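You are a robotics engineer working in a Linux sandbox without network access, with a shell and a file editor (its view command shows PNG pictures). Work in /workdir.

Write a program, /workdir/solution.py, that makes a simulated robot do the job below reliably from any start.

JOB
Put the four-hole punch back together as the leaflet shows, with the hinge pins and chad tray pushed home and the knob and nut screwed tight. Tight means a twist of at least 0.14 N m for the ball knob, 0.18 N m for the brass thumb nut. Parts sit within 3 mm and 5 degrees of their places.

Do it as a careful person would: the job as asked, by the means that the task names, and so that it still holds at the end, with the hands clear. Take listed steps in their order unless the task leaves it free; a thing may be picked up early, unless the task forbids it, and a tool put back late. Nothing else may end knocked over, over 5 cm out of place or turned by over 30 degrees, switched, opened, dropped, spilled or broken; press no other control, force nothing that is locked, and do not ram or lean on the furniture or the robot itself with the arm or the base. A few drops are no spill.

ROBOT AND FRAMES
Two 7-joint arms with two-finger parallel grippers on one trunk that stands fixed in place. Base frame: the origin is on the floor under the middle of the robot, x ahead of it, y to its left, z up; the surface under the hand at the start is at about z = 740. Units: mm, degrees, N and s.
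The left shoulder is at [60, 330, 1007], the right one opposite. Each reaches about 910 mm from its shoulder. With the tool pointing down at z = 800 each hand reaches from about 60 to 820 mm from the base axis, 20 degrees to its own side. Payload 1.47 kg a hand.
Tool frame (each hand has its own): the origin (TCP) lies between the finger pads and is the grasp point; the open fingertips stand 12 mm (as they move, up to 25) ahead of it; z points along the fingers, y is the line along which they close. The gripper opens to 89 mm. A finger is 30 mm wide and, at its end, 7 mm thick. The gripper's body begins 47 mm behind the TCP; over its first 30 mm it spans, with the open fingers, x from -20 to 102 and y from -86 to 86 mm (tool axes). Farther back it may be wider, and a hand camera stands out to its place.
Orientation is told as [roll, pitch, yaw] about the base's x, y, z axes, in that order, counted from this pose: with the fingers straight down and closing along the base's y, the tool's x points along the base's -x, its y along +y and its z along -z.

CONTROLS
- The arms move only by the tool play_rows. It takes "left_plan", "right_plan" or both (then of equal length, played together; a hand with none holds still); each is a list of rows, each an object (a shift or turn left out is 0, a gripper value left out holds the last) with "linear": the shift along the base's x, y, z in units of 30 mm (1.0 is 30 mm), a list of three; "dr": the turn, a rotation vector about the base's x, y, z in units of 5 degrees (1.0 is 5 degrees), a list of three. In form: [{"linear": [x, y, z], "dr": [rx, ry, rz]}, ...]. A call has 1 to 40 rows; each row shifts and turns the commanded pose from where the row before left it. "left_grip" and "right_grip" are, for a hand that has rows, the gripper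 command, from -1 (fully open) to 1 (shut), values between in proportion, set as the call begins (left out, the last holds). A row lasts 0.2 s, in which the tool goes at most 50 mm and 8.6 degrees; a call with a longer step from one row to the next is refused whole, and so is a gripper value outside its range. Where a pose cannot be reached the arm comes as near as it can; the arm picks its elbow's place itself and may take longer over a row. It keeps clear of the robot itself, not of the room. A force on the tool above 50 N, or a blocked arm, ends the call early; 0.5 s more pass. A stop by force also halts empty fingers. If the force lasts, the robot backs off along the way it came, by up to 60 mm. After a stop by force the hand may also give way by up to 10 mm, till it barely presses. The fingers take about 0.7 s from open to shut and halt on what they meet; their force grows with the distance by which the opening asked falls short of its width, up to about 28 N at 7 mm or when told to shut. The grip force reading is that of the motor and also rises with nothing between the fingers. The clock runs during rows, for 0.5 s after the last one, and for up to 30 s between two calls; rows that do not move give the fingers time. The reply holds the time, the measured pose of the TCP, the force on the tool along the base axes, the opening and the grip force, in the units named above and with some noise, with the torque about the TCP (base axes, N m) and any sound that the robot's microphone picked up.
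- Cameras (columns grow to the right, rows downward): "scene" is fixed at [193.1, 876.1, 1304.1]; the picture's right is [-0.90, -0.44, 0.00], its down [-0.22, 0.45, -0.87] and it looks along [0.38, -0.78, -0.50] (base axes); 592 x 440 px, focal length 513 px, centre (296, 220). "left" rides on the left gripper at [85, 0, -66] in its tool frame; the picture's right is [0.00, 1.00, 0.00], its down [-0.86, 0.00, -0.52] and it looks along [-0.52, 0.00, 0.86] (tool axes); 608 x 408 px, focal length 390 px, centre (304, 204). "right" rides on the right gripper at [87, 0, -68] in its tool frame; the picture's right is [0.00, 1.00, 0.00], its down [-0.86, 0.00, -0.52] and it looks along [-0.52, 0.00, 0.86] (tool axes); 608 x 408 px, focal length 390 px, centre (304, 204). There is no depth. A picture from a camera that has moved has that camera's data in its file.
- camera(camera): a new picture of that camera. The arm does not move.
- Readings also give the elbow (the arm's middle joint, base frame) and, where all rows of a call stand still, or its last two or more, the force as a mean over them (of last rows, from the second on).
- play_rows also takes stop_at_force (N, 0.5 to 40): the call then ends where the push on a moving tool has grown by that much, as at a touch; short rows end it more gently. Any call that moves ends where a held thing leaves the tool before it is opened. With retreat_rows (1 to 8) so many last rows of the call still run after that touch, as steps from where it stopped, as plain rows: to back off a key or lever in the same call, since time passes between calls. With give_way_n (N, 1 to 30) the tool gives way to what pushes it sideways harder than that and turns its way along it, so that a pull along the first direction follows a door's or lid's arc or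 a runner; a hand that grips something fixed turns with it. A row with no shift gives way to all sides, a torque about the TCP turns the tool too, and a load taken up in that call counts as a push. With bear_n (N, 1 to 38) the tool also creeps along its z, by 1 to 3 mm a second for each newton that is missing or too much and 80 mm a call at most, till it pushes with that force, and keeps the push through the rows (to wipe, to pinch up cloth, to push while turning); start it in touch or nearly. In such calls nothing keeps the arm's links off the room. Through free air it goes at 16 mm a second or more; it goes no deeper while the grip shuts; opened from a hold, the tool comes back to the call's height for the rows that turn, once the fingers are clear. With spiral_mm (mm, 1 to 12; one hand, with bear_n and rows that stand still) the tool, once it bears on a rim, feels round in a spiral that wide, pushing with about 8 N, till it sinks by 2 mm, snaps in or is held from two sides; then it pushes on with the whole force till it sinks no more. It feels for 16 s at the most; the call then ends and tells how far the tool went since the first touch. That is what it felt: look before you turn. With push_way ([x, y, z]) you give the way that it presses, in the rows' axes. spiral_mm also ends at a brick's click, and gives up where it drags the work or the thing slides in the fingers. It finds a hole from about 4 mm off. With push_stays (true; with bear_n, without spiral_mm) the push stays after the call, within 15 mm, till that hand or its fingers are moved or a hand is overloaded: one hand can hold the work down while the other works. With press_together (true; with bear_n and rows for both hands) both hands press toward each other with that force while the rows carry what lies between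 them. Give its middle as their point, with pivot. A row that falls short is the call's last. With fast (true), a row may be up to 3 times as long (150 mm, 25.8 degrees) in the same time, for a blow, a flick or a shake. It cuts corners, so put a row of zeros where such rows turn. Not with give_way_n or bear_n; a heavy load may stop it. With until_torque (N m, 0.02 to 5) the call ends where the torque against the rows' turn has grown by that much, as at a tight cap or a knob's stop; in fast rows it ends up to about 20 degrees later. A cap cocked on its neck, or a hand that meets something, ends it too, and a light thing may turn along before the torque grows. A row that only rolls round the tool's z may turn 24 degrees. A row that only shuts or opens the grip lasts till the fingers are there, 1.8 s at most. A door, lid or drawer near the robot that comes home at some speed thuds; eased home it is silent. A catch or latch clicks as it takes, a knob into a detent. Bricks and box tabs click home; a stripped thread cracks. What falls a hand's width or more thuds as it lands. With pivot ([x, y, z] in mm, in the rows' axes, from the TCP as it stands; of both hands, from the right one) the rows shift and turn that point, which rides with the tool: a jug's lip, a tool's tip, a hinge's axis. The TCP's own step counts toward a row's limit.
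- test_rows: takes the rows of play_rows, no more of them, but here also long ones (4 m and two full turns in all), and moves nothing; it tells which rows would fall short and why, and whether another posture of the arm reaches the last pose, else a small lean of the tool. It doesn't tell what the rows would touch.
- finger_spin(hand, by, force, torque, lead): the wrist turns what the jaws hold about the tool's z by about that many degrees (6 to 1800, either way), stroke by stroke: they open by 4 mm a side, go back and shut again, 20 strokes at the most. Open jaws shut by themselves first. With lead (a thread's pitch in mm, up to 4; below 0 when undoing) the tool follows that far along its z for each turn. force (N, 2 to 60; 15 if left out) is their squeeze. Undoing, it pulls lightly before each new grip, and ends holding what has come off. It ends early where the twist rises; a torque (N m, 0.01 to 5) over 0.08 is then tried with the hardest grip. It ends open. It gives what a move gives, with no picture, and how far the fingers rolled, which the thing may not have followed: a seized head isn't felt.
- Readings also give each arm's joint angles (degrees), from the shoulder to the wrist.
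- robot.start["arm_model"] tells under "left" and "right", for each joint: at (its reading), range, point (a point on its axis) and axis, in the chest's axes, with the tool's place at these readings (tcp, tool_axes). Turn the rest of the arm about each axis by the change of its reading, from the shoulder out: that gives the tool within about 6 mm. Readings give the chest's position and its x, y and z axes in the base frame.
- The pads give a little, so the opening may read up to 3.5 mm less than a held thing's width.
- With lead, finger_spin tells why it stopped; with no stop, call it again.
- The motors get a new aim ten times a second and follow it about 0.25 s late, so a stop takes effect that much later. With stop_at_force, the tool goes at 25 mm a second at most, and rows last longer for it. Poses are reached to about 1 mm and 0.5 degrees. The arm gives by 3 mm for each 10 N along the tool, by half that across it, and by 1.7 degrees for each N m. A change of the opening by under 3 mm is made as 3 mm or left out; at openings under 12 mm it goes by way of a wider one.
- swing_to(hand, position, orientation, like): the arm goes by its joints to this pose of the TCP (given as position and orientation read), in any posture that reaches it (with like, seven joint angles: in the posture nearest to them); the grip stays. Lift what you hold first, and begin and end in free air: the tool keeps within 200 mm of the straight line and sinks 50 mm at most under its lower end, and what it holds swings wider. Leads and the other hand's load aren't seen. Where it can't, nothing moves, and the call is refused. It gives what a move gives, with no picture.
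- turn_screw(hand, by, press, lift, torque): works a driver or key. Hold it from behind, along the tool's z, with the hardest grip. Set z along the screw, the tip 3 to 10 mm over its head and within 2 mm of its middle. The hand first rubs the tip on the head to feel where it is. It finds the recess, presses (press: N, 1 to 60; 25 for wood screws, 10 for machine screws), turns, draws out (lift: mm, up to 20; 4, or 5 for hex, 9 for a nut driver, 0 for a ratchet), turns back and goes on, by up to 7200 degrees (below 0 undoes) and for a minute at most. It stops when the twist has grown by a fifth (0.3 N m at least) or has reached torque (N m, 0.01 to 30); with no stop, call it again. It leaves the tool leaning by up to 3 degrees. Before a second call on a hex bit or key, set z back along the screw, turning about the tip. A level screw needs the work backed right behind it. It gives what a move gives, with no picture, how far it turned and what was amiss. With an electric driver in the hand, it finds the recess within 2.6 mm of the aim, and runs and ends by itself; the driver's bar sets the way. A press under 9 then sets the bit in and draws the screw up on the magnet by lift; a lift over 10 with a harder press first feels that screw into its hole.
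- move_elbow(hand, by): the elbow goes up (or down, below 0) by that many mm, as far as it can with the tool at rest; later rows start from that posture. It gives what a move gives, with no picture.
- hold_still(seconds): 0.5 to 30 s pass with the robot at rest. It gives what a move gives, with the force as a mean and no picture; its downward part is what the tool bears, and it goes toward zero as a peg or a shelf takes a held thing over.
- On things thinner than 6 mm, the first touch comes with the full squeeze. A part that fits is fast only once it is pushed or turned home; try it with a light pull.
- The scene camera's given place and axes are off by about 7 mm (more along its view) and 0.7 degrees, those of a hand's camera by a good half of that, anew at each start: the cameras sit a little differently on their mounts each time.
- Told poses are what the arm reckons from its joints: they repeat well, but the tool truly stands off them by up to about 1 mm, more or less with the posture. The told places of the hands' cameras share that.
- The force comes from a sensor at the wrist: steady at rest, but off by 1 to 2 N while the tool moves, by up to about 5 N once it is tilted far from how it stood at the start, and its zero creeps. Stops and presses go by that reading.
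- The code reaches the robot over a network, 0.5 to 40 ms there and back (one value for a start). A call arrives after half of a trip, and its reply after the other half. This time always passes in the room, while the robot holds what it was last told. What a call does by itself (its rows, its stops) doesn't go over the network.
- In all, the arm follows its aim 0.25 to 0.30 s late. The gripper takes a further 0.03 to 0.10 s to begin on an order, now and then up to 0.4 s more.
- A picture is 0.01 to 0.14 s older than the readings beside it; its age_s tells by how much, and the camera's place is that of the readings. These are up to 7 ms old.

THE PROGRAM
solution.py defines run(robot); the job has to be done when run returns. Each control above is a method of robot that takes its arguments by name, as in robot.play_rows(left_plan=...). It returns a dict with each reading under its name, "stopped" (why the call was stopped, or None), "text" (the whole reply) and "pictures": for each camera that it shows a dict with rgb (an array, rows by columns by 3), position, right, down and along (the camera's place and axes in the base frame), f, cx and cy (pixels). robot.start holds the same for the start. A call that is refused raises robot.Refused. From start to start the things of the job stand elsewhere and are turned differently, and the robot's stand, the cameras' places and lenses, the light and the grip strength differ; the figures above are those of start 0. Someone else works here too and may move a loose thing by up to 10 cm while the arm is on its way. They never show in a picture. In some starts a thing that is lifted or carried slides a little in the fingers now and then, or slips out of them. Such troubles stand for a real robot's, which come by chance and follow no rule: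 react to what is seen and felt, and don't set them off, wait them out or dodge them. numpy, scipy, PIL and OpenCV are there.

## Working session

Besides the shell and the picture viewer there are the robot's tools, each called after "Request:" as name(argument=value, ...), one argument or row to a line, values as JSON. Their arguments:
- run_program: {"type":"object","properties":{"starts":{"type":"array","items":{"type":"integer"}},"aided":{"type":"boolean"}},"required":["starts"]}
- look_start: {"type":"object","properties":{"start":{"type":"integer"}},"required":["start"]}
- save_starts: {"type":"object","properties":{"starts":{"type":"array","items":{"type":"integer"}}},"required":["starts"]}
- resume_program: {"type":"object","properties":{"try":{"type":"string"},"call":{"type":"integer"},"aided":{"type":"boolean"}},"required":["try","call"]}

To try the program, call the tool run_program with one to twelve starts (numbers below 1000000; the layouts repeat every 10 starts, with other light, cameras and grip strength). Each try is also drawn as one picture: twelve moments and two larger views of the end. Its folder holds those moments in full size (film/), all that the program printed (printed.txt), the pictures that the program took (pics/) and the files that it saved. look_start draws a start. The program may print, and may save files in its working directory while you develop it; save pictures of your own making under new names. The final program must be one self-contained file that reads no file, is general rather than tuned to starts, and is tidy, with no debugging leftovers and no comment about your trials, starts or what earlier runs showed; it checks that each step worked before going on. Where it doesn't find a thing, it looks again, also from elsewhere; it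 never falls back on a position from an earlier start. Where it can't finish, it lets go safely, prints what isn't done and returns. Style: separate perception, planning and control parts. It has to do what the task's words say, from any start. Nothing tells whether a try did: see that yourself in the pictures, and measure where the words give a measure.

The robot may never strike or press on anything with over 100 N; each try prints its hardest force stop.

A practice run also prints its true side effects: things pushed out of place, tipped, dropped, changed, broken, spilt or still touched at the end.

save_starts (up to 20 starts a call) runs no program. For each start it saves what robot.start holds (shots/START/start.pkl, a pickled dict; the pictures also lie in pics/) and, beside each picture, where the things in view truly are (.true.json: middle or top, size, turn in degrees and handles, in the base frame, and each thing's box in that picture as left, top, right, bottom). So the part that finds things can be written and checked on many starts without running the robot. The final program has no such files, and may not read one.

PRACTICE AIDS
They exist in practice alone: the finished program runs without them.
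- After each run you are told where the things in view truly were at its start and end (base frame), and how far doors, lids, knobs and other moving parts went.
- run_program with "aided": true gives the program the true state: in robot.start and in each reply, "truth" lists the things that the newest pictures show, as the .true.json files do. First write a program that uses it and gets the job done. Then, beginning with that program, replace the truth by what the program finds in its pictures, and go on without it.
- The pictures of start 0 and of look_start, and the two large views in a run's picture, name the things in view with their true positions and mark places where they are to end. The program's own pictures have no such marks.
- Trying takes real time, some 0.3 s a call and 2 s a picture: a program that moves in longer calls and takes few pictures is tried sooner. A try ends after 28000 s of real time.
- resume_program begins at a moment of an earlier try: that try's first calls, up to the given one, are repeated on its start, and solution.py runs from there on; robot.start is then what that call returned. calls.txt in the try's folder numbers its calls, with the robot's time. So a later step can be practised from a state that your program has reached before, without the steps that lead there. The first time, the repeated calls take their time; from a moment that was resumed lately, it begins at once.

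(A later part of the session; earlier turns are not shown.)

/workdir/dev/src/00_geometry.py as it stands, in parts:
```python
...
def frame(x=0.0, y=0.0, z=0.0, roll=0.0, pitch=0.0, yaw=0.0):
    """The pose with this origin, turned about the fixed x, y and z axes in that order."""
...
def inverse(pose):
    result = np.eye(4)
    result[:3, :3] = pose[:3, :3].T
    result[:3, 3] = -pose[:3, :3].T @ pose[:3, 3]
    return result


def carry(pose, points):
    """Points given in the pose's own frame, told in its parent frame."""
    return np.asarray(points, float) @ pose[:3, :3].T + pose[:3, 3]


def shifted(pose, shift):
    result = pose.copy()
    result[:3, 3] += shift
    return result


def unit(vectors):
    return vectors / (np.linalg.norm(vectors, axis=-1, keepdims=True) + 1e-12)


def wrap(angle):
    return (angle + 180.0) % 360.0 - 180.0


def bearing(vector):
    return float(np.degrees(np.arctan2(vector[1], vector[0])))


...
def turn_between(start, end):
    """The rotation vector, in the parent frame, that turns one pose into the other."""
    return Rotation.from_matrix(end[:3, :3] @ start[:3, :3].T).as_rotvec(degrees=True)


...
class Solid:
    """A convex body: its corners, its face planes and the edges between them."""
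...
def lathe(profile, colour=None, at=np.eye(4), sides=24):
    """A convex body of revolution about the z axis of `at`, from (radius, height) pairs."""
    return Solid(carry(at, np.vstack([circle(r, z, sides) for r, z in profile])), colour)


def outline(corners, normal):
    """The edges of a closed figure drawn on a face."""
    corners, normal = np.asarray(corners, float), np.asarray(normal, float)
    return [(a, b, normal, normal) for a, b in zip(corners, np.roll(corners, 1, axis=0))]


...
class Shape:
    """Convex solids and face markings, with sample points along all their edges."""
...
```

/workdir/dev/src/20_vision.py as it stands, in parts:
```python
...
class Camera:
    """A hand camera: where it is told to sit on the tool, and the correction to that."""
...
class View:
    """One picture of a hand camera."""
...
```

```bash
cd /workdir
cat > dev/src/10_models.py <<'EOF'
# ======================================================================================
# Models
# ======================================================================================
# Each part's frame is upright when the part is in place, with x toward the back of the
# bed. The bed's frame lies on the table, under the middle of the row of dies.

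BED_TOP = 26.0
DIES = (-120.0, -40.0, 40.0, 120.0)
DOWEL_X = 28.0
HINGE_X, HINGE_Z = 42.0, 93.9
POST_INSIDE, POST_OUTSIDE = 140.6, 150.8
LEDGE_TOP = 79.3
STUD_X, STUD_Y, STUD_TOP = -25.0, 160.5, 54.0
BED_FRONT, SLOT_FLOOR = -50.0, 6.0
KNOB_X = -110.0


def bed_shape():
    solids = [box((BED_FRONT, 61), (-177.1, 177.1), (3.7, BED_TOP), "purple"),
              box((42.5, 47.6), (-133.2, 133.2), (BED_TOP, 33.5), "purple"),
              box((-43.8, -6.2), (173.3, 177.1), (BED_TOP, 30.3), "purple"),
              lathe([(3, BED_TOP), (3, STUD_TOP - 1), (2, STUD_TOP)],
                    at=frame(STUD_X, STUD_Y), sides=12)]
    marks = outline([(BED_FRONT, -135, 3.7), (BED_FRONT, 135, 3.7),
                     (BED_FRONT, 135, 19.8), (BED_FRONT, -135, 19.8)], (-1, 0, 0))
    for side in (1, -1):
        inside, outside = side * POST_INSIDE, side * POST_OUTSIDE
        solids += [box((26.3, 59.4), (inside, outside), (BED_TOP, 104.5), "purple"),
                   box((44, 59.8), (side * 133.2, inside), (BED_TOP, LEDGE_TOP), "purple"),
                   box((52.4, 59.8), (side * 133.2, inside), (LEDGE_TOP, 87.3), "purple")]
        marks += rim(3.1, frame(HINGE_X, inside, HINGE_Z, roll=90 * side))
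        marks += rim(3.1, frame(HINGE_X, outside, HINGE_Z, roll=-90 * side))
    for y in DIES:
        solids.append(lathe([(3.9, BED_TOP), (3.9, 41.5), (2.4, 43)],
                            at=frame(DOWEL_X, y), sides=12))
        marks += rim(6, frame(0, y, BED_TOP)) + rim(2.9, frame(0, y, BED_TOP))
    return Shape(solids, marks, step=4)


def head_shape():
    return Shape([box((-8.8, 41.7), (-11.8, 11.8), (0, 25.9), "grey")],
                 rim(6.25, frame(z=25.9)) + rim(4.1, frame(DOWEL_X, 0, 25.9))
                 + rim(3.3, frame(roll=180)) + rim(4.1, frame(DOWEL_X, roll=180)))


def spring_shape():
    return Shape([lathe([(5.7, 0), (5.7, 22)], "yellow")], step=1.2)


def pin_shape():
    return Shape([lathe([(2.2, 0), (3, 1), (3, 40)], sides=16),
                  lathe([(7, 40), (7, 48)], "grey")], step=1.5)


def lever_shape():
    solids = [box((-50, 10), (-140, 140), (0, 5), "grey"),
              box((-126, -50), (-24, 24), (0, 5), "grey"),
              box((-36, -24), (-100, 100), (5, 19), "grey"),
              lathe([(3, 5), (3, 17)], at=frame(KNOB_X), sides=12)]
    solids += [box((-10, 10), (side * 126, side * 140), (5, 23), "grey") for side in (1, -1)]
    return Shape(solids, step=4)


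def hinge_pin_shape():
    axis = frame(pitch=90)
    return Shape([lathe([(8.55, -20), (8.55, 0)], "red", axis, sides=8),
                  lathe([(2.9, 0), (2.9, 22), (1.6, 24)], None, axis, sides=12)], step=1.5)


def knob_shape():
    angles = np.radians(np.arange(-80, 81, 16))
    ball = zip(18.2 * np.cos(angles), 26.3 + 14.5 * np.sin(angles))
    return Shape([lathe(ball, "dark"), lathe([(9.7, 0), (9.7, 16)], "dark")])


def stop_shape():
    return Shape([box((-17.8, 17.8), (-11.8, 11.8), (0, 13.8), "yellow")],
                 rim(3.1, frame(z=13.8)) + rim(3.1, frame(roll=180)))


def nut_shape():
    return Shape([lathe([(12.3, 3), (12.3, 14.9)], "yellow"), lathe([(7, 0), (7, 3)], "yellow")],
                 rim(3.15, frame(z=14.9)) + rim(3.15, frame(roll=180)))


def tray_shape():
    return Shape([box((0, 63), (-133.7, 133.7), (0, 13.2), "dark"),
                  box((-2.5, 0), (-139.5, 139.5), (0, 17.2), "dark"),
                  box((-23.3, -2.5), (-5.8, 5.8), (1, 21), "dark")], step=4)


def rack_shape():
    marks = [edge for y in (-60, -20, 20, 60) for edge in rim(3.3, frame(0, y, 25))]
    return Shape([box((-15, 15), (-80, 80), (0, 25), "yellow")], marks, step=4)


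def fingertip(opening):
    """How far the fingertips stand ahead of the TCP; they swing on 55 mm links."""
    return np.sqrt(55.0 ** 2 - (opening / 2 - 8.9) ** 2) - 30.04


@lru_cache(maxsize=None)
def jaws(opening):
    """The solids of both fingers and their links, in the tool's frame."""
    tip, solids = fingertip(opening), []
    swing = np.arcsin((opening / 2 - 8.9) / 55) + np.radians(20.3)
    knee_y, knee_z = 35 + 59 * np.sin(swing), 59 * np.cos(swing) - 90.7
    for side in (1, -1):
        def slab(half_width, corners):
            return Solid([(x, side * (opening / 2 + y), tip + z)
                          for x in (-half_width, half_width) for y, z in corners])
        knee = (knee_y - opening / 2, knee_z - tip)
        solids += [slab(16, [(0, 0), (6.5, 0), (6.5, -40), (0, -40)]),
                   slab(9, [(6, -6), (11, -6), (13, -10), (13, -40), (6, -40)]),
                   slab(15, [(0, -40), (14, -40), (17, -46), (12, -60), (0, -60)]),
                   slab(10, [(14, -40), (31, -57), knee, (10, -75)])]
    return solids


HAND = Shape([Solid([(x * w, y * d, z) for w, d, z in ((26, 53, -44), (37, 55, -150))
                     for x in (-1, 1) for y in (-1, 1)]),
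              Solid([(x, y, z) for x, z in ((77, -77), (101, -63), (114, -85), (37, -128))
                     for y in (-15, 15)]),
              box((-57, -28), (-20, 20), (-118, -81)),
              lathe([(45, -150), (50, -300)], sides=8)], step=8)


@lru_cache(maxsize=None)
def fingers(opening):
    return Shape(jaws(opening), step=4)


EOF
cat > dev/src/40_arm.py <<'EOF'
# ======================================================================================
# Control: the arms
# ======================================================================================

class Trouble(Exception):
    """A step did not work as meant."""


class Link:
    """The robot's controls, with its newest readings."""

    def __init__(self, robot):
        self.robot = robot
        self.readings = robot.start

    def call(self, control, **arguments):
        try:
            reply = getattr(self.robot, control)(**arguments)
        except self.robot.Refused as refusal:
            raise Trouble(f"{control} was refused: {refusal}") from refusal
        if "left_position" in reply:
            self.readings = reply
        return reply


class Arm:
    """One arm with its gripper and camera. `aim` is the pose that it is told to hold."""

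    def __init__(self, link, name):
        self.link, self.name = link, name
        start = link.robot.start
        shoulder = np.add(start["arm_model"][name]["point"][0], start["chest position"])
        self.reach = Reach(shoulder)
        self.camera = Camera(start["pictures"][name], self.pose)
        self.aim, self.readings_of_aim = self.pose, 1

    def reading(self, what):
        return self.link.readings[f"{self.name}_{what}"]

    @property
    def pose(self):
        return frame(*self.reading("position"), *self.reading("orientation")) @ TOOL_DOWN

    @property
    def force(self):
        return np.array(self.reading("force"), float)

    @property
    def opening(self):
        return float(self.reading("width"))

    def look(self):
        reply = self.link.call("camera", camera=self.name)
        return View(reply["pictures"][self.name], self.camera, self.opening)

    def rows(self, poses, stride):
        """The rows that lead through the poses, turning the way that the wrist can."""
        rows, last = [], self.aim
        for pose in self.reach.path(self.aim, self.reading("joint angles")[6], poses, stride):
            rows.append({"linear": ((pose[:3, 3] - last[:3, 3]) / 30).tolist(),
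                         "dr": (turn_between(last, pose) / 5).tolist()})
            last = pose
        return rows

    def play(self, rows, **options):
        return self.link.call("play_rows", **{f"{self.name}_plan": rows}, **options)

    def move(self, *poses, stride=40.0, rest=1):
        """Goes through free air by way of the poses, and rests for so many rows."""
        rows = self.rows(poses, stride) + [{}] * rest
        for first in range(0, len(rows), 40):
            reply = self.play(rows[first:first + 40])
            if reply["stopped"]:
                self.aim, self.readings_of_aim = self.pose, 0
                raise Trouble(f"the {self.name} arm was stopped: {reply['stopped']}")
        self.note_aim(poses[-1])

    def note_aim(self, meant):
        """Updates the aim from where the unloaded tool has come to rest."""
        shift, turn = self.pose[:3, 3] - meant[:3, 3], turn_between(meant, self.pose)
        if np.linalg.norm(shift) > 1.8 or np.linalg.norm(turn) > 1.0:
            self.readings_of_aim = 0
        self.readings_of_aim += 1
        share = max(1 / self.readings_of_aim, 0.25)
        self.aim = shifted(meant, share * shift)
        self.aim[:3, :3] = Rotation.from_rotvec(share * turn, True).as_matrix() @ meant[:3, :3]

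    def open_to(self, opening):
        self.play([{}], **{f"{self.name}_grip": float(np.clip(1 - opening / 44.6, -1, 1))})


EOF
cat > dev/src/30_reach.py <<'EOF'
# ======================================================================================
# Planning: reach
# ======================================================================================

TOOL_DOWN = np.diag([-1.0, 1.0, -1.0, 1.0])


def tool_pose(position, yaw, pitch=0.0):
    return frame(*position, pitch=pitch, yaw=yaw) @ TOOL_DOWN


def tool_angles(pose):
    return Rotation.from_matrix((pose @ TOOL_DOWN)[:3, :3]).as_euler("xyz", degrees=True)


class Reach:
    """What an arm can do with its elbow up."""

    UPPER_ARM, FOREARM, WRIST_BACK, WRIST_OFFSET = 297.7, 351.2, 247.0, 76.0

    def __init__(self, shoulder):
        self.shoulder = shoulder
        self.side = np.sign(shoulder[1])

    def posture(self, pose):
        """The stretch of the arm, the bend of the wrist and the twist of its last joint.

        The twist is 0 or 360 where that joint is at its ends.
        """
        axis = pose[:3, 2]
        hub = pose[:3, 3] - self.WRIST_BACK * axis - self.shoulder
        forearm = unit(hub * [1, 1, 0])
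        for _ in range(3):
            outward = unit(forearm - (forearm @ axis) * axis)
            wrist = hub - self.WRIST_OFFSET * outward
            stretch = np.linalg.norm(wrist)
            cosine = ((stretch ** 2 + self.FOREARM ** 2 - self.UPPER_ARM ** 2)
                      / (2 * stretch * self.FOREARM))
            rise = np.arcsin(wrist[2] / stretch) - np.arccos(np.clip(cosine, -1, 1)) - 0.22
            forearm = unit(wrist * [1, 1, 0]) * np.cos(rise) + UP * np.sin(rise)
        bend = np.degrees(np.arctan2(forearm @ outward, forearm @ axis))
        twist = -self.side * bearing([-outward @ pose[:3, 0], outward @ pose[:3, 1]])
        return stretch, bend, (twist + 18) % 360 - 18

    def strain(self, pose):
        """How awkward the pose is: 0 if it is easy, infinite if it is out of reach."""
        stretch, bend, twist = self.posture(pose)
        if not 150 < stretch < 642 or bend < 12 or (stretch > 600 and not 6 < twist < 354):
            return np.inf
        return (max(stretch - 610, 0) / 20 + max(210 - stretch, 0) / 20 + max(30 - bend, 0) / 8
                + max(10 - twist, 0) / 10 + max(twist - 320, 0) / 10)

    def wound_angles(self, pose, twist):
        """The tool's angles, with whole turns added to the yaw to suit the twist."""
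        angles = tool_angles(pose)
        expected = bearing(pose[:3, 3] - self.shoulder) + self.side * twist
        angles[2] = expected + wrap(angles[2] - expected)
        return angles

    def path(self, start, last_joint, poses, stride):
        """Poses in short steps from the start through the given ones."""
        position, angles = start[:3, 3], self.wound_angles(start, last_joint + 170)
        for pose in poses:
            shift = pose[:3, 3] - position
            turn = self.wound_angles(pose, self.posture(pose)[2]) - angles
            if abs(wrap(turn[2])) < 12 and np.linalg.norm(shift[:2]) < 40:
                turn[2] = wrap(turn[2])
            count = int(max(np.linalg.norm(shift) / stride, np.linalg.norm(turn) / 8)) + 1
            for share in np.arange(1, count + 1) / count:
                yield frame(*position + share * shift, *angles + share * turn) @ TOOL_DOWN
            position, angles = position + shift, angles + turn


EOF
cat > dev/collect.py <<'EOF'
import pickle
def run(robot):
    link=Link(robot); A={n:Arm(link,n) for n in('left','right')}; log=[]
    def pic(a,tag):
        o=link.call('camera',camera=a.name)
        log.append(dict(tag=tag,cam=a.name,pic=o['pictures'][a.name],state={k:v for k,v in link.readings.items() if k!='pictures'},truth=o.get('truth')))
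        print(tag,a.name,a.reading('position'),a.reading('orientation'),a.reading('joint angles'),np.round(a.reach.posture(a.pose)),a.reading('elbow')[2])
    t=[t for t in robot.start['truth'] if t['name']=='punch bed'][0]
    bed=frame(*t['centre'][:2],t['foot_top_z'][0],yaw=t['yaw']+90)@frame(-5.5)
    def vant(a,pt,dist,yaw,pitch):
        best=(1e9,None)
        for dy in range(-60,61,15):
            for dp in range(-40,11,5):
                T=tool_pose([0,0,0],yaw+dy,pitch+dp); c=T@a.camera.mount
                T[:3,3]=pt-c[:3,2]*dist-c[:3,3]
                cost=a.reach.strain(T)+abs(dy)/30+abs(dp)/10
                l=carry(inverse(bed),T[:3,3])
                if abs(l[1])<340 and l[0]>30: continue
                if cost<best[0]: best=(cost,T)
        return best[1]
    park=lambda a:tool_pose([330,a.reach.side*480,1050],a.reach.side*60)
    for a in A.values(): a.move(park(a))
    for a in (A['right'],A['left']):
        s=a.reach.side
        for y,d,yaw,p,w in[(60,330,0,5,89),(80,260,50*s,0,89),(90,240,0,-15,30),(100,250,20*s,15,14),(20,250,0,0,89)]:
            T=vant(a,carry(bed,[0,s*y,30]),d,yaw,p); a.move(T,rest=2)
            if abs(a.opening-w)>3: a.open_to(w); a.play([{}])
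            pic(a,'cal')
        for x,y in[(-170,110),(-170,400),(90,450),(100,290),(0,200)]:
            pt=carry(bed,[x,s*y,0]); yaw=bearing(pt-a.reach.shoulder)+s*10
            if s*yaw<0: yaw=0
            T=vant(a,pt,400,yaw,15)
            if T is None: print('none'); continue
            a.move(T,rest=2); pic(a,'survey')
        a.move(park(a))
    pickle.dump(log,open('log.pkl','wb')); pickle.dump(robot.start,open('start.pkl','wb'))
EOF
cat dev/src/{00,10,20,30,40}*.py dev/collect.py > solution.py; python3 -c "import solution"
```

```text
(no output)
```

Request:
run_program(
  starts=[60],
  aided=true,
)

```text
start 60: the program ran to its end; ended at 68 s after 56 calls; force stops 0; side effects: none; picture: runs/007_start60/film.png
truly, at the start (base frame, mm): punch bed middle [619.0, 12.0, 783.0], turned -91.0 degrees; punch head middle [495.0, -112.0, 744.0], turned -136.0 degrees; return spring middle [655.0, 514.0, 742.0], turned 33.0 degrees; punch pin middle [853.0, 255.0, 755.0], turned -107.0 degrees; punch head middle [538.0, -408.0, 744.0], turned 96.0 degrees; return spring middle [612.0, 383.0, 742.0], turned 24.0 degrees; punch pin middle [760.0, 410.0, 755.0], turned 25.0 degrees; punch head middle [572.0, -241.0, 744.0], turned -97.0 degrees; return spring middle [427.0, 99.0, 742.0], turned -95.0 degrees; punch pin middle [611.0, 327.0, 755.0], turned 36.0 degrees; punch head middle [684.0, -309.0, 744.0], turned 123.0 degrees; return spring middle [714.0, 364.0, 742.0], turned 38.0 degrees; punch pin middle [705.0, 485.0, 755.0], turned 6.0 degrees; punch lever plate middle [456.0, 292.0, 742.0], turned -91.0 degrees; hinge pin middle [419.0, 51.0, 738.0], turned -37.0 degrees; hinge pin middle [359.0, -25.0, 738.0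], turned -8.0 degrees
truly, at the end (base frame, mm): punch bed middle [619.0, 12.0, 783.0], turned -91.0 degrees; punch head middle [495.0, -112.0, 744.0], turned -136.0 degrees; return spring middle [655.0, 514.0, 742.0], turned 33.0 degrees; punch pin middle [853.0, 255.0, 755.0], turned -107.0 degrees; punch head middle [538.0, -408.0, 744.0], turned 96.0 degrees; return spring middle [612.0, 383.0, 742.0], turned 24.0 degrees; punch pin middle [760.0, 410.0, 755.0], turned 25.0 degrees; punch head middle [572.0, -241.0, 744.0], turned -97.0 degrees; return spring middle [427.0, 99.0, 742.0], turned -95.0 degrees; punch pin middle [611.0, 327.0, 755.0], turned 36.0 degrees; punch head middle [684.0, -309.0, 744.0], turned 123.0 degrees; return spring middle [714.0, 364.0, 742.0], turned 38.0 degrees; punch pin middle [705.0, 485.0, 755.0], turned 6.0 degrees; punch lever plate middle [456.0, 292.0, 742.0], turned -91.0 degrees; hinge pin middle [419.0, 51.0, 738.0], turned -37.0 degrees; hinge pin middle [359.0, -25.0, 738.0], turned -8.0 degrees
cal right [547.1, -46.8, 981.1] [-0.1, 5.1, 0.0] [59.2, 26.1, -38.8, 85.0, 18.2, 79.6, -161.5] [555.  78.  29.] 1252.0
cal right [581.1, -31.4, 915.1] [-0.1, 0.0, -50.0] [63.5, 35.5, -44.9, 87.1, 26.2, 68.4, -115.9] [548.  64.  80.] 1224.1
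cal right [539.5, -77.0, 883.1] [0.1, -14.9, 0.0] [73.1, 15.9, -44.8, 121.7, 6.6, 34.0, -154.4] [425.  35.  39.] 1279.0
cal right [608.1, -86.5, 912.6] [0.0, 14.8, -20.2] [42.0, 43.2, -35.2, 69.3, 31.1, 87.7, -153.0] [594.  83.  38.] 1190.9
cal right [570.2, -7.9, 906.6] [0.2, 0.2, 0.2] [60.2, 33.9, -36.7, 87.3, 21.7, 66.2, -161.0] [548.  63.  32.] 1227.0
survey right [396.6, -94.6, 1027.1] [0.0, 14.6, -0.2] [71.3, -3.6, -39.5, 108.8, 5.4, 86.5, -148.7] [477.  87.  30.] 1302.0
survey right [393.2, -371.1, 1026.4] [0.0, 14.9, -18.3] [54.6, -27.6, -52.0, 120.5, -14.7, 91.3, -151.7] [427.  89.   9.] 1282.0
survey right [628.6, -414.7, 1021.6] [-0.1, 10.2, -19.9] [3.8, 32.0, -20.6, 64.3, 11.6, 95.6, -174.9] [607.  95.  11.] 1229.0
survey right [637.6, -271.8, 1022.1] [-0.1, 10.1, -5.5] [13.2, 32.9, -13.4, 61.8, 8.3, 96.1, -173.1] [612.  96.  11.] 1225.0
survey right [563.9, -187.4, 1026.8] [-0.1, 15.0, 0.0] [21.0, 23.0, -9.2, 75.4, 6.6, 96.5, -168.2] [583.  97.  14.] 1256.0
cal left [550.0, 70.6, 982.2] [-0.2, 5.2, 0.0] [59.7, 24.7, -41.5, 87.5, 18.4, 79.1, -164.2] [548.  77.  26.] 1257.1
cal left [584.8, 54.8, 916.2] [0.1, -0.2, 50.0] [63.7, 34.4, -46.9, 89.5, 26.2, 67.7, -118.3] [540.  64.  78.] 1227.9
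cal left [543.5, 100.7, 884.5] [-0.1, -15.2, 0.2] [75.6, 15.2, -49.7, 123.7, 8.1, 33.1, -157.8] [416.  34.  36.] 1281.1
cal left [612.8, 110.2, 913.8] [0.3, 15.1, 20.0] [40.9, 43.3, -37.0, 69.5, 31.4, 88.8, -155.7] [593.  84.  36.] 1191.2
cal left [570.8, 30.9, 907.2] [-0.2, 0.0, -0.1] [61.0, 31.8, -39.0, 91.1, 21.7, 64.7, -163.2] [536.  62.  30.] 1234.0
survey left [400.5, 124.8, 1027.5] [0.1, 15.0, -0.1] [71.2, -6.2, -42.0, 110.5, 3.1, 87.2, -150.8] [470.  88.  26.] 1301.8
survey left [408.8, 397.8, 1027.9] [-0.1, 15.2, 22.4] [55.6, -24.1, -57.6, 116.6, -13.7, 91.2, -153.3] [444.  89.   9.] 1286.1
survey left [622.0, 425.5, 1015.0] [0.1, 4.9, 21.4] [8.9, 25.1, -25.6, 77.3, 11.1, 84.8, -175.1] [577.  84.  11.] 1252.2
survey left [648.2, 290.8, 1022.6] [-0.1, 10.2, 7.5] [12.7, 36.1, -17.2, 57.2, 11.1, 98.2, -174.1] [620.  98.  11.] 1214.0
survey left [572.0, 211.1, 1027.9] [0.1, 14.9, -0.1] [21.6, 23.8, -13.5, 74.4, 7.5, 97.2, -171.6] [585.  97.  12.] 1254.0
```

```bash
cd /workdir; ls; ls dev dev/src runs; wc -l dev/src/*.py dev/*.py
```

```text
dev
pics
runs
shots
solution.py
start0
dev:
base0.py
cal0.pkl
cal0.py
collect.py
dims.py
dims1.py
mont.py
rect.py
src

dev/src:
00_geometry.py
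10_models.py
20_vision.py
30_reach.py
40_arm.py

runs:
002_start0
003_start0
005_start0
006_start0
007_start60
  175 dev/src/00_geometry.py
  132 dev/src/10_models.py
  221 dev/src/20_vision.py
   73 dev/src/30_reach.py
   91 dev/src/40_arm.py
   33 dev/base0.py
   32 dev/cal0.py
   36 dev/collect.py
   50 dev/dims.py
   28 dev/dims1.py
   20 dev/mont.py
   29 dev/rect.py
  920 total
```

```bash
cd /workdir/dev; cat src/00_geometry.py src/10_models.py
```

```text
"""Reassembles the four-hole punch with two arms and their hand cameras.

The file has five parts:
  geometry    poses and convex solids
  models      the shapes of the parts, of the things around them and of the gripper
  perception  fits those shapes to the edges and colours in the pictures
  planning    chooses hands, grasps and viewpoints that are in reach and clear
  control     moves the arms, and carries out and checks the steps of the leaflet

Lengths are in mm and angles in degrees. A pose is a 4 x 4 matrix.
"""
import itertools
from functools import cached_property, lru_cache

import cv2
import numpy as np
from scipy.spatial import ConvexHull
from scipy.spatial.transform import Rotation

# ======================================================================================
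# Geometry
# ======================================================================================

UP = np.array([0.0, 0.0, 1.0])


def frame(x=0.0, y=0.0, z=0.0, roll=0.0, pitch=0.0, yaw=0.0):
    """The pose with this origin, turned about the fixed x, y and z axes in that order."""
    angles = np.radians([roll, pitch, yaw])
    (ca, cb, cc), (sa, sb, sc) = np.cos(angles), np.sin(angles)
    return np.array([[cc * cb, cc * sb * sa - sc * ca, cc * sb * ca + sc * sa, x],
                     [sc * cb, sc * sb * sa + cc * ca, sc * sb * ca - cc * sa, y],
                     [-sb, cb * sa, cb * ca, z],
                     [0.0, 0.0, 0.0, 1.0]])


def inverse(pose):
    result = np.eye(4)
    result[:3, :3] = pose[:3, :3].T
    result[:3, 3] = -pose[:3, :3].T @ pose[:3, 3]
    return result


def carry(pose, points):
    """Points given in the pose's own frame, told in its parent frame."""
    return np.asarray(points, float) @ pose[:3, :3].T + pose[:3, 3]


def shifted(pose, shift):
    result = pose.copy()
    result[:3, 3] += shift
    return result


def unit(vectors):
    return vectors / (np.linalg.norm(vectors, axis=-1, keepdims=True) + 1e-12)


def wrap(angle):
    return (angle + 180.0) % 360.0 - 180.0


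def bearing(vector):
    return float(np.degrees(np.arctan2(vector[1], vector[0])))


def angle_between(a, b):
    return float(np.degrees(np.arccos(np.clip(unit(a) @ unit(b), -1, 1))))


def turn_between(start, end):
    """The rotation vector, in the parent frame, that turns one pose into the other."""
    return Rotation.from_matrix(end[:3, :3] @ start[:3, :3].T).as_rotvec(degrees=True)


def distance(a, b):
    return float(np.linalg.norm(a[:3, 3] - b[:3, 3]))


class Solid:
    """A convex body: its corners, its face planes and the edges between them."""

    def __init__(self, corners, colour=None):
        self.corners = np.asarray(corners, float)
        self.colour = colour
        hull = ConvexHull(self.corners)
        self.planes = np.unique(hull.equations.round(5), axis=0)
        self.centre = (self.corners.min(0) + self.corners.max(0)) / 2
        self.radius = np.linalg.norm(self.corners - self.centre, axis=1).max()
        self.edges = []
        for i, neighbours in enumerate(hull.neighbors):
            for k, j in enumerate(neighbours):
                first, second = hull.equations[i, :3], hull.equations[j, :3]
                if j > i and first @ second < 0.9999:
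                    a, b = self.corners[np.delete(hull.simplices[i], k)]
                    self.edges.append((a, b, first, second))

    def gap(self, points):
        """How far each point lies outside, at least; below zero for points inside."""
        return (points @ self.planes[:, :3].T + self.planes[:, 3]).max(axis=1)

    def hides(self, points, eye, grow):
        """Which of the points the body, grown by so much, hides from the eye."""
        at_point = points @ self.planes[:, :3].T + self.planes[:, 3] - grow
        slope = self.planes[:, :3] @ eye + self.planes[:, 3] - grow - at_point
        crossing = -at_point / np.where(np.abs(slope) < 1e-9, 1e-9, slope)
        enter = np.where(slope < 0, crossing, 0.0).max(axis=1)
        leave = np.where(slope < 0, 1.0, crossing).min(axis=1)
        return np.maximum(enter, 0.0) < np.minimum(leave, 1.0)


def box(xs, ys, zs, colour=None):
    return Solid(list(itertools.product(xs, ys, zs)), colour)


def circle(radius, z=0.0, sides=24):
    angles = (np.arange(sides) + 0.5) * 2 * np.pi / sides
    return np.stack([radius * np.cos(angles), radius * np.sin(angles), np.full(sides, z)], 1)


def lathe(profile, colour=None, at=np.eye(4), sides=24):
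    """A convex body of revolution about the z axis of `at`, from (radius, height) pairs."""
    return Solid(carry(at, np.vstack([circle(r, z, sides) for r, z in profile])), colour)


def outline(corners, normal):
    """The edges of a closed figure drawn on a face."""
    corners, normal = np.asarray(corners, float), np.asarray(normal, float)
    return [(a, b, normal, normal) for a, b in zip(corners, np.roll(corners, 1, axis=0))]


def rim(radius, at):
    """The edges of a hole's rim in a face whose normal is the z axis of `at`."""
    return outline(carry(at, circle(radius * 1.02, sides=16)), at[:3, 2])


class Shape:
    """Convex solids and face markings, with sample points along all their edges."""

    def __init__(self, solids, marks=(), step=2.0):
        self.solids = solids
        self.corners = np.vstack([solid.corners for solid in solids])
        self.centre = (self.corners.min(0) + self.corners.max(0)) / 2
        self.radius = np.linalg.norm(self.corners - self.centre, axis=1).max()
        rows = []
        for a, b, first, second in [e for solid in solids for e in solid.edges] + list(marks):
            length = np.linalg.norm(b - a)
            count = max(1, int(length / step + 0.37))
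            for share in (np.arange(count) + 0.5) / count:
                rows.append(np.r_[a + share * (b - a), (b - a) / length, first, second])
        self.points, self.tangents, self.first, self.second = np.split(np.array(rows), 4, 1)
        bend = (self.first * self.second).sum(1)
        self.rounded = (bend > 0.8) & (bend < 0.9999)

    def facing(self, eye):
        """Masks of the edge points that face the eye, and of those on a solid's contour."""
        sight = eye - self.points
        first, second = (sight * self.first).sum(1) > 0, (sight * self.second).sum(1) > 0
        return np.where(self.rounded, first ^ second, first | second), first ^ second

    def hides(self, points, eye, grow):
        hidden = np.zeros(len(points), bool)
        for solid in self.solids:
            hidden |= solid.hides(points, eye, grow)
        return hidden

    def gap(self, points, limit):
        """The least distance of the points from the shape, or the limit if that is less."""
        for solid in self.solids:
            near = np.abs(points - solid.centre).max(axis=1) < solid.radius + limit
            if near.any():
                limit = min(limit, solid.gap(points[near]).min())
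        return limit


# ======================================================================================
# Models
# ======================================================================================
# Each part's frame is upright when the part is in place, with x toward the back of the
# bed. The bed's frame lies on the table, under the middle of the row of dies.

BED_TOP = 26.0
DIES = (-120.0, -40.0, 40.0, 120.0)
DOWEL_X = 28.0
HINGE_X, HINGE_Z = 42.0, 93.9
POST_INSIDE, POST_OUTSIDE = 140.6, 150.8
LEDGE_TOP = 79.3
STUD_X, STUD_Y, STUD_TOP = -25.0, 160.5, 54.0
BED_FRONT, SLOT_FLOOR = -50.0, 6.0
KNOB_X = -110.0


def bed_shape():
    solids = [box((BED_FRONT, 61), (-177.1, 177.1), (3.7, BED_TOP), "purple"),
              box((42.5, 47.6), (-133.2, 133.2), (BED_TOP, 33.5), "purple"),
              box((-43.8, -6.2), (173.3, 177.1), (BED_TOP, 30.3), "purple"),
              lathe([(3, BED_TOP), (3, STUD_TOP - 1), (2, STUD_TOP)],
                    at=frame(STUD_X, STUD_Y), sides=12)]
    marks = outline([(BED_FRONT, -135, 3.7), (BED_FRONT, 135, 3.7),
                     (BED_FRONT, 135, 19.8), (BED_FRONT, -135, 19.8)], (-1, 0, 0))
    for side in (1, -1):
        inside, outside = side * POST_INSIDE, side * POST_OUTSIDE
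        solids += [box((26.3, 59.4), (inside, outside), (BED_TOP, 104.5), "purple"),
                   box((44, 59.8), (side * 133.2, inside), (BED_TOP, LEDGE_TOP), "purple"),
                   box((52.4, 59.8), (side * 133.2, inside), (LEDGE_TOP, 87.3), "purple")]
        marks += rim(3.1, frame(HINGE_X, inside, HINGE_Z, roll=90 * side))
        marks += rim(3.1, frame(HINGE_X, outside, HINGE_Z, roll=-90 * side))
    for y in DIES:
        solids.append(lathe([(3.9, BED_TOP), (3.9, 41.5), (2.4, 43)],
                            at=frame(DOWEL_X, y), sides=12))
        marks += rim(6, frame(0, y, BED_TOP)) + rim(2.9, frame(0, y, BED_TOP))
    return Shape(solids, marks, step=4)


def head_shape():
    return Shape([box((-8.8, 41.7), (-11.8, 11.8), (0, 25.9), "grey")],
                 rim(6.25, frame(z=25.9)) + rim(4.1, frame(DOWEL_X, 0, 25.9))
                 + rim(3.3, frame(roll=180)) + rim(4.1, frame(DOWEL_X, roll=180)))


def spring_shape():
    return Shape([lathe([(5.7, 0), (5.7, 22)], "yellow")], step=1.2)


def pin_shape():
    return Shape([lathe([(2.2, 0), (3, 1), (3, 40)], sides=16),
                  lathe([(7, 40), (7, 48)], "grey")], step=1.5)


def lever_shape():
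    solids = [box((-50, 10), (-140, 140), (0, 5), "grey"),
              box((-126, -50), (-24, 24), (0, 5), "grey"),
              box((-36, -24), (-100, 100), (5, 19), "grey"),
              lathe([(3, 5), (3, 17)], at=frame(KNOB_X), sides=12)]
    solids += [box((-10, 10), (side * 126, side * 140), (5, 23), "grey") for side in (1, -1)]
    return Shape(solids, step=4)


def hinge_pin_shape():
    axis = frame(pitch=90)
    return Shape([lathe([(8.55, -20), (8.55, 0)], "red", axis, sides=8),
                  lathe([(2.9, 0), (2.9, 22), (1.6, 24)], None, axis, sides=12)], step=1.5)


def knob_shape():
    angles = np.radians(np.arange(-80, 81, 16))
    ball = zip(18.2 * np.cos(angles), 26.3 + 14.5 * np.sin(angles))
    return Shape([lathe(ball, "dark"), lathe([(9.7, 0), (9.7, 16)], "dark")])


def stop_shape():
    return Shape([box((-17.8, 17.8), (-11.8, 11.8), (0, 13.8), "yellow")],
                 rim(3.1, frame(z=13.8)) + rim(3.1, frame(roll=180)))


def nut_shape():
    return Shape([lathe([(12.3, 3), (12.3, 14.9)], "yellow"), lathe([(7, 0), (7, 3)], "yellow")],
                 rim(3.15, frame(z=14.9)) + rim(3.15, frame(roll=180)))


def tray_shape():
    return Shape([box((0, 63), (-133.7, 133.7), (0, 13.2), "dark"),
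                  box((-2.5, 0), (-139.5, 139.5), (0, 17.2), "dark"),
                  box((-23.3, -2.5), (-5.8, 5.8), (1, 21), "dark")], step=4)


def rack_shape():
    marks = [edge for y in (-60, -20, 20, 60) for edge in rim(3.3, frame(0, y, 25))]
    return Shape([box((-15, 15), (-80, 80), (0, 25), "yellow")], marks, step=4)


def fingertip(opening):
    """How far the fingertips stand ahead of the TCP; they swing on 55 mm links."""
    return np.sqrt(55.0 ** 2 - (opening / 2 - 8.9) ** 2) - 30.04


@lru_cache(maxsize=None)
def jaws(opening):
    """The solids of both fingers and their links, in the tool's frame."""
    tip, solids = fingertip(opening), []
    swing = np.arcsin((opening / 2 - 8.9) / 55) + np.radians(20.3)
    knee_y, knee_z = 35 + 59 * np.sin(swing), 59 * np.cos(swing) - 90.7
    for side in (1, -1):
        def slab(half_width, corners):
            return Solid([(x, side * (opening / 2 + y), tip + z)
                          for x in (-half_width, half_width) for y, z in corners])
        knee = (knee_y - opening / 2, knee_z - tip)
        solids += [slab(16, [(0, 0), (6.5, 0), (6.5, -40), (0, -40)]),
                   slab(9, [(6, -6), (11, -6), (13, -10), (13, -40), (6, -40)]),
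                   slab(15, [(0, -40), (14, -40), (17, -46), (12, -60), (0, -60)]),
                   slab(10, [(14, -40), (31, -57), knee, (10, -75)])]
    return solids


HAND = Shape([Solid([(x * w, y * d, z) for w, d, z in ((26, 53, -44), (37, 55, -150))
                     for x in (-1, 1) for y in (-1, 1)]),
              Solid([(x, y, z) for x, z in ((77, -77), (101, -63), (114, -85), (37, -128))
                     for y in (-15, 15)]),
              box((-57, -28), (-20, 20), (-118, -81)),
              lathe([(45, -150), (50, -300)], sides=8)], step=8)


@lru_cache(maxsize=None)
def fingers(opening):
    return Shape(jaws(opening), step=4)
```

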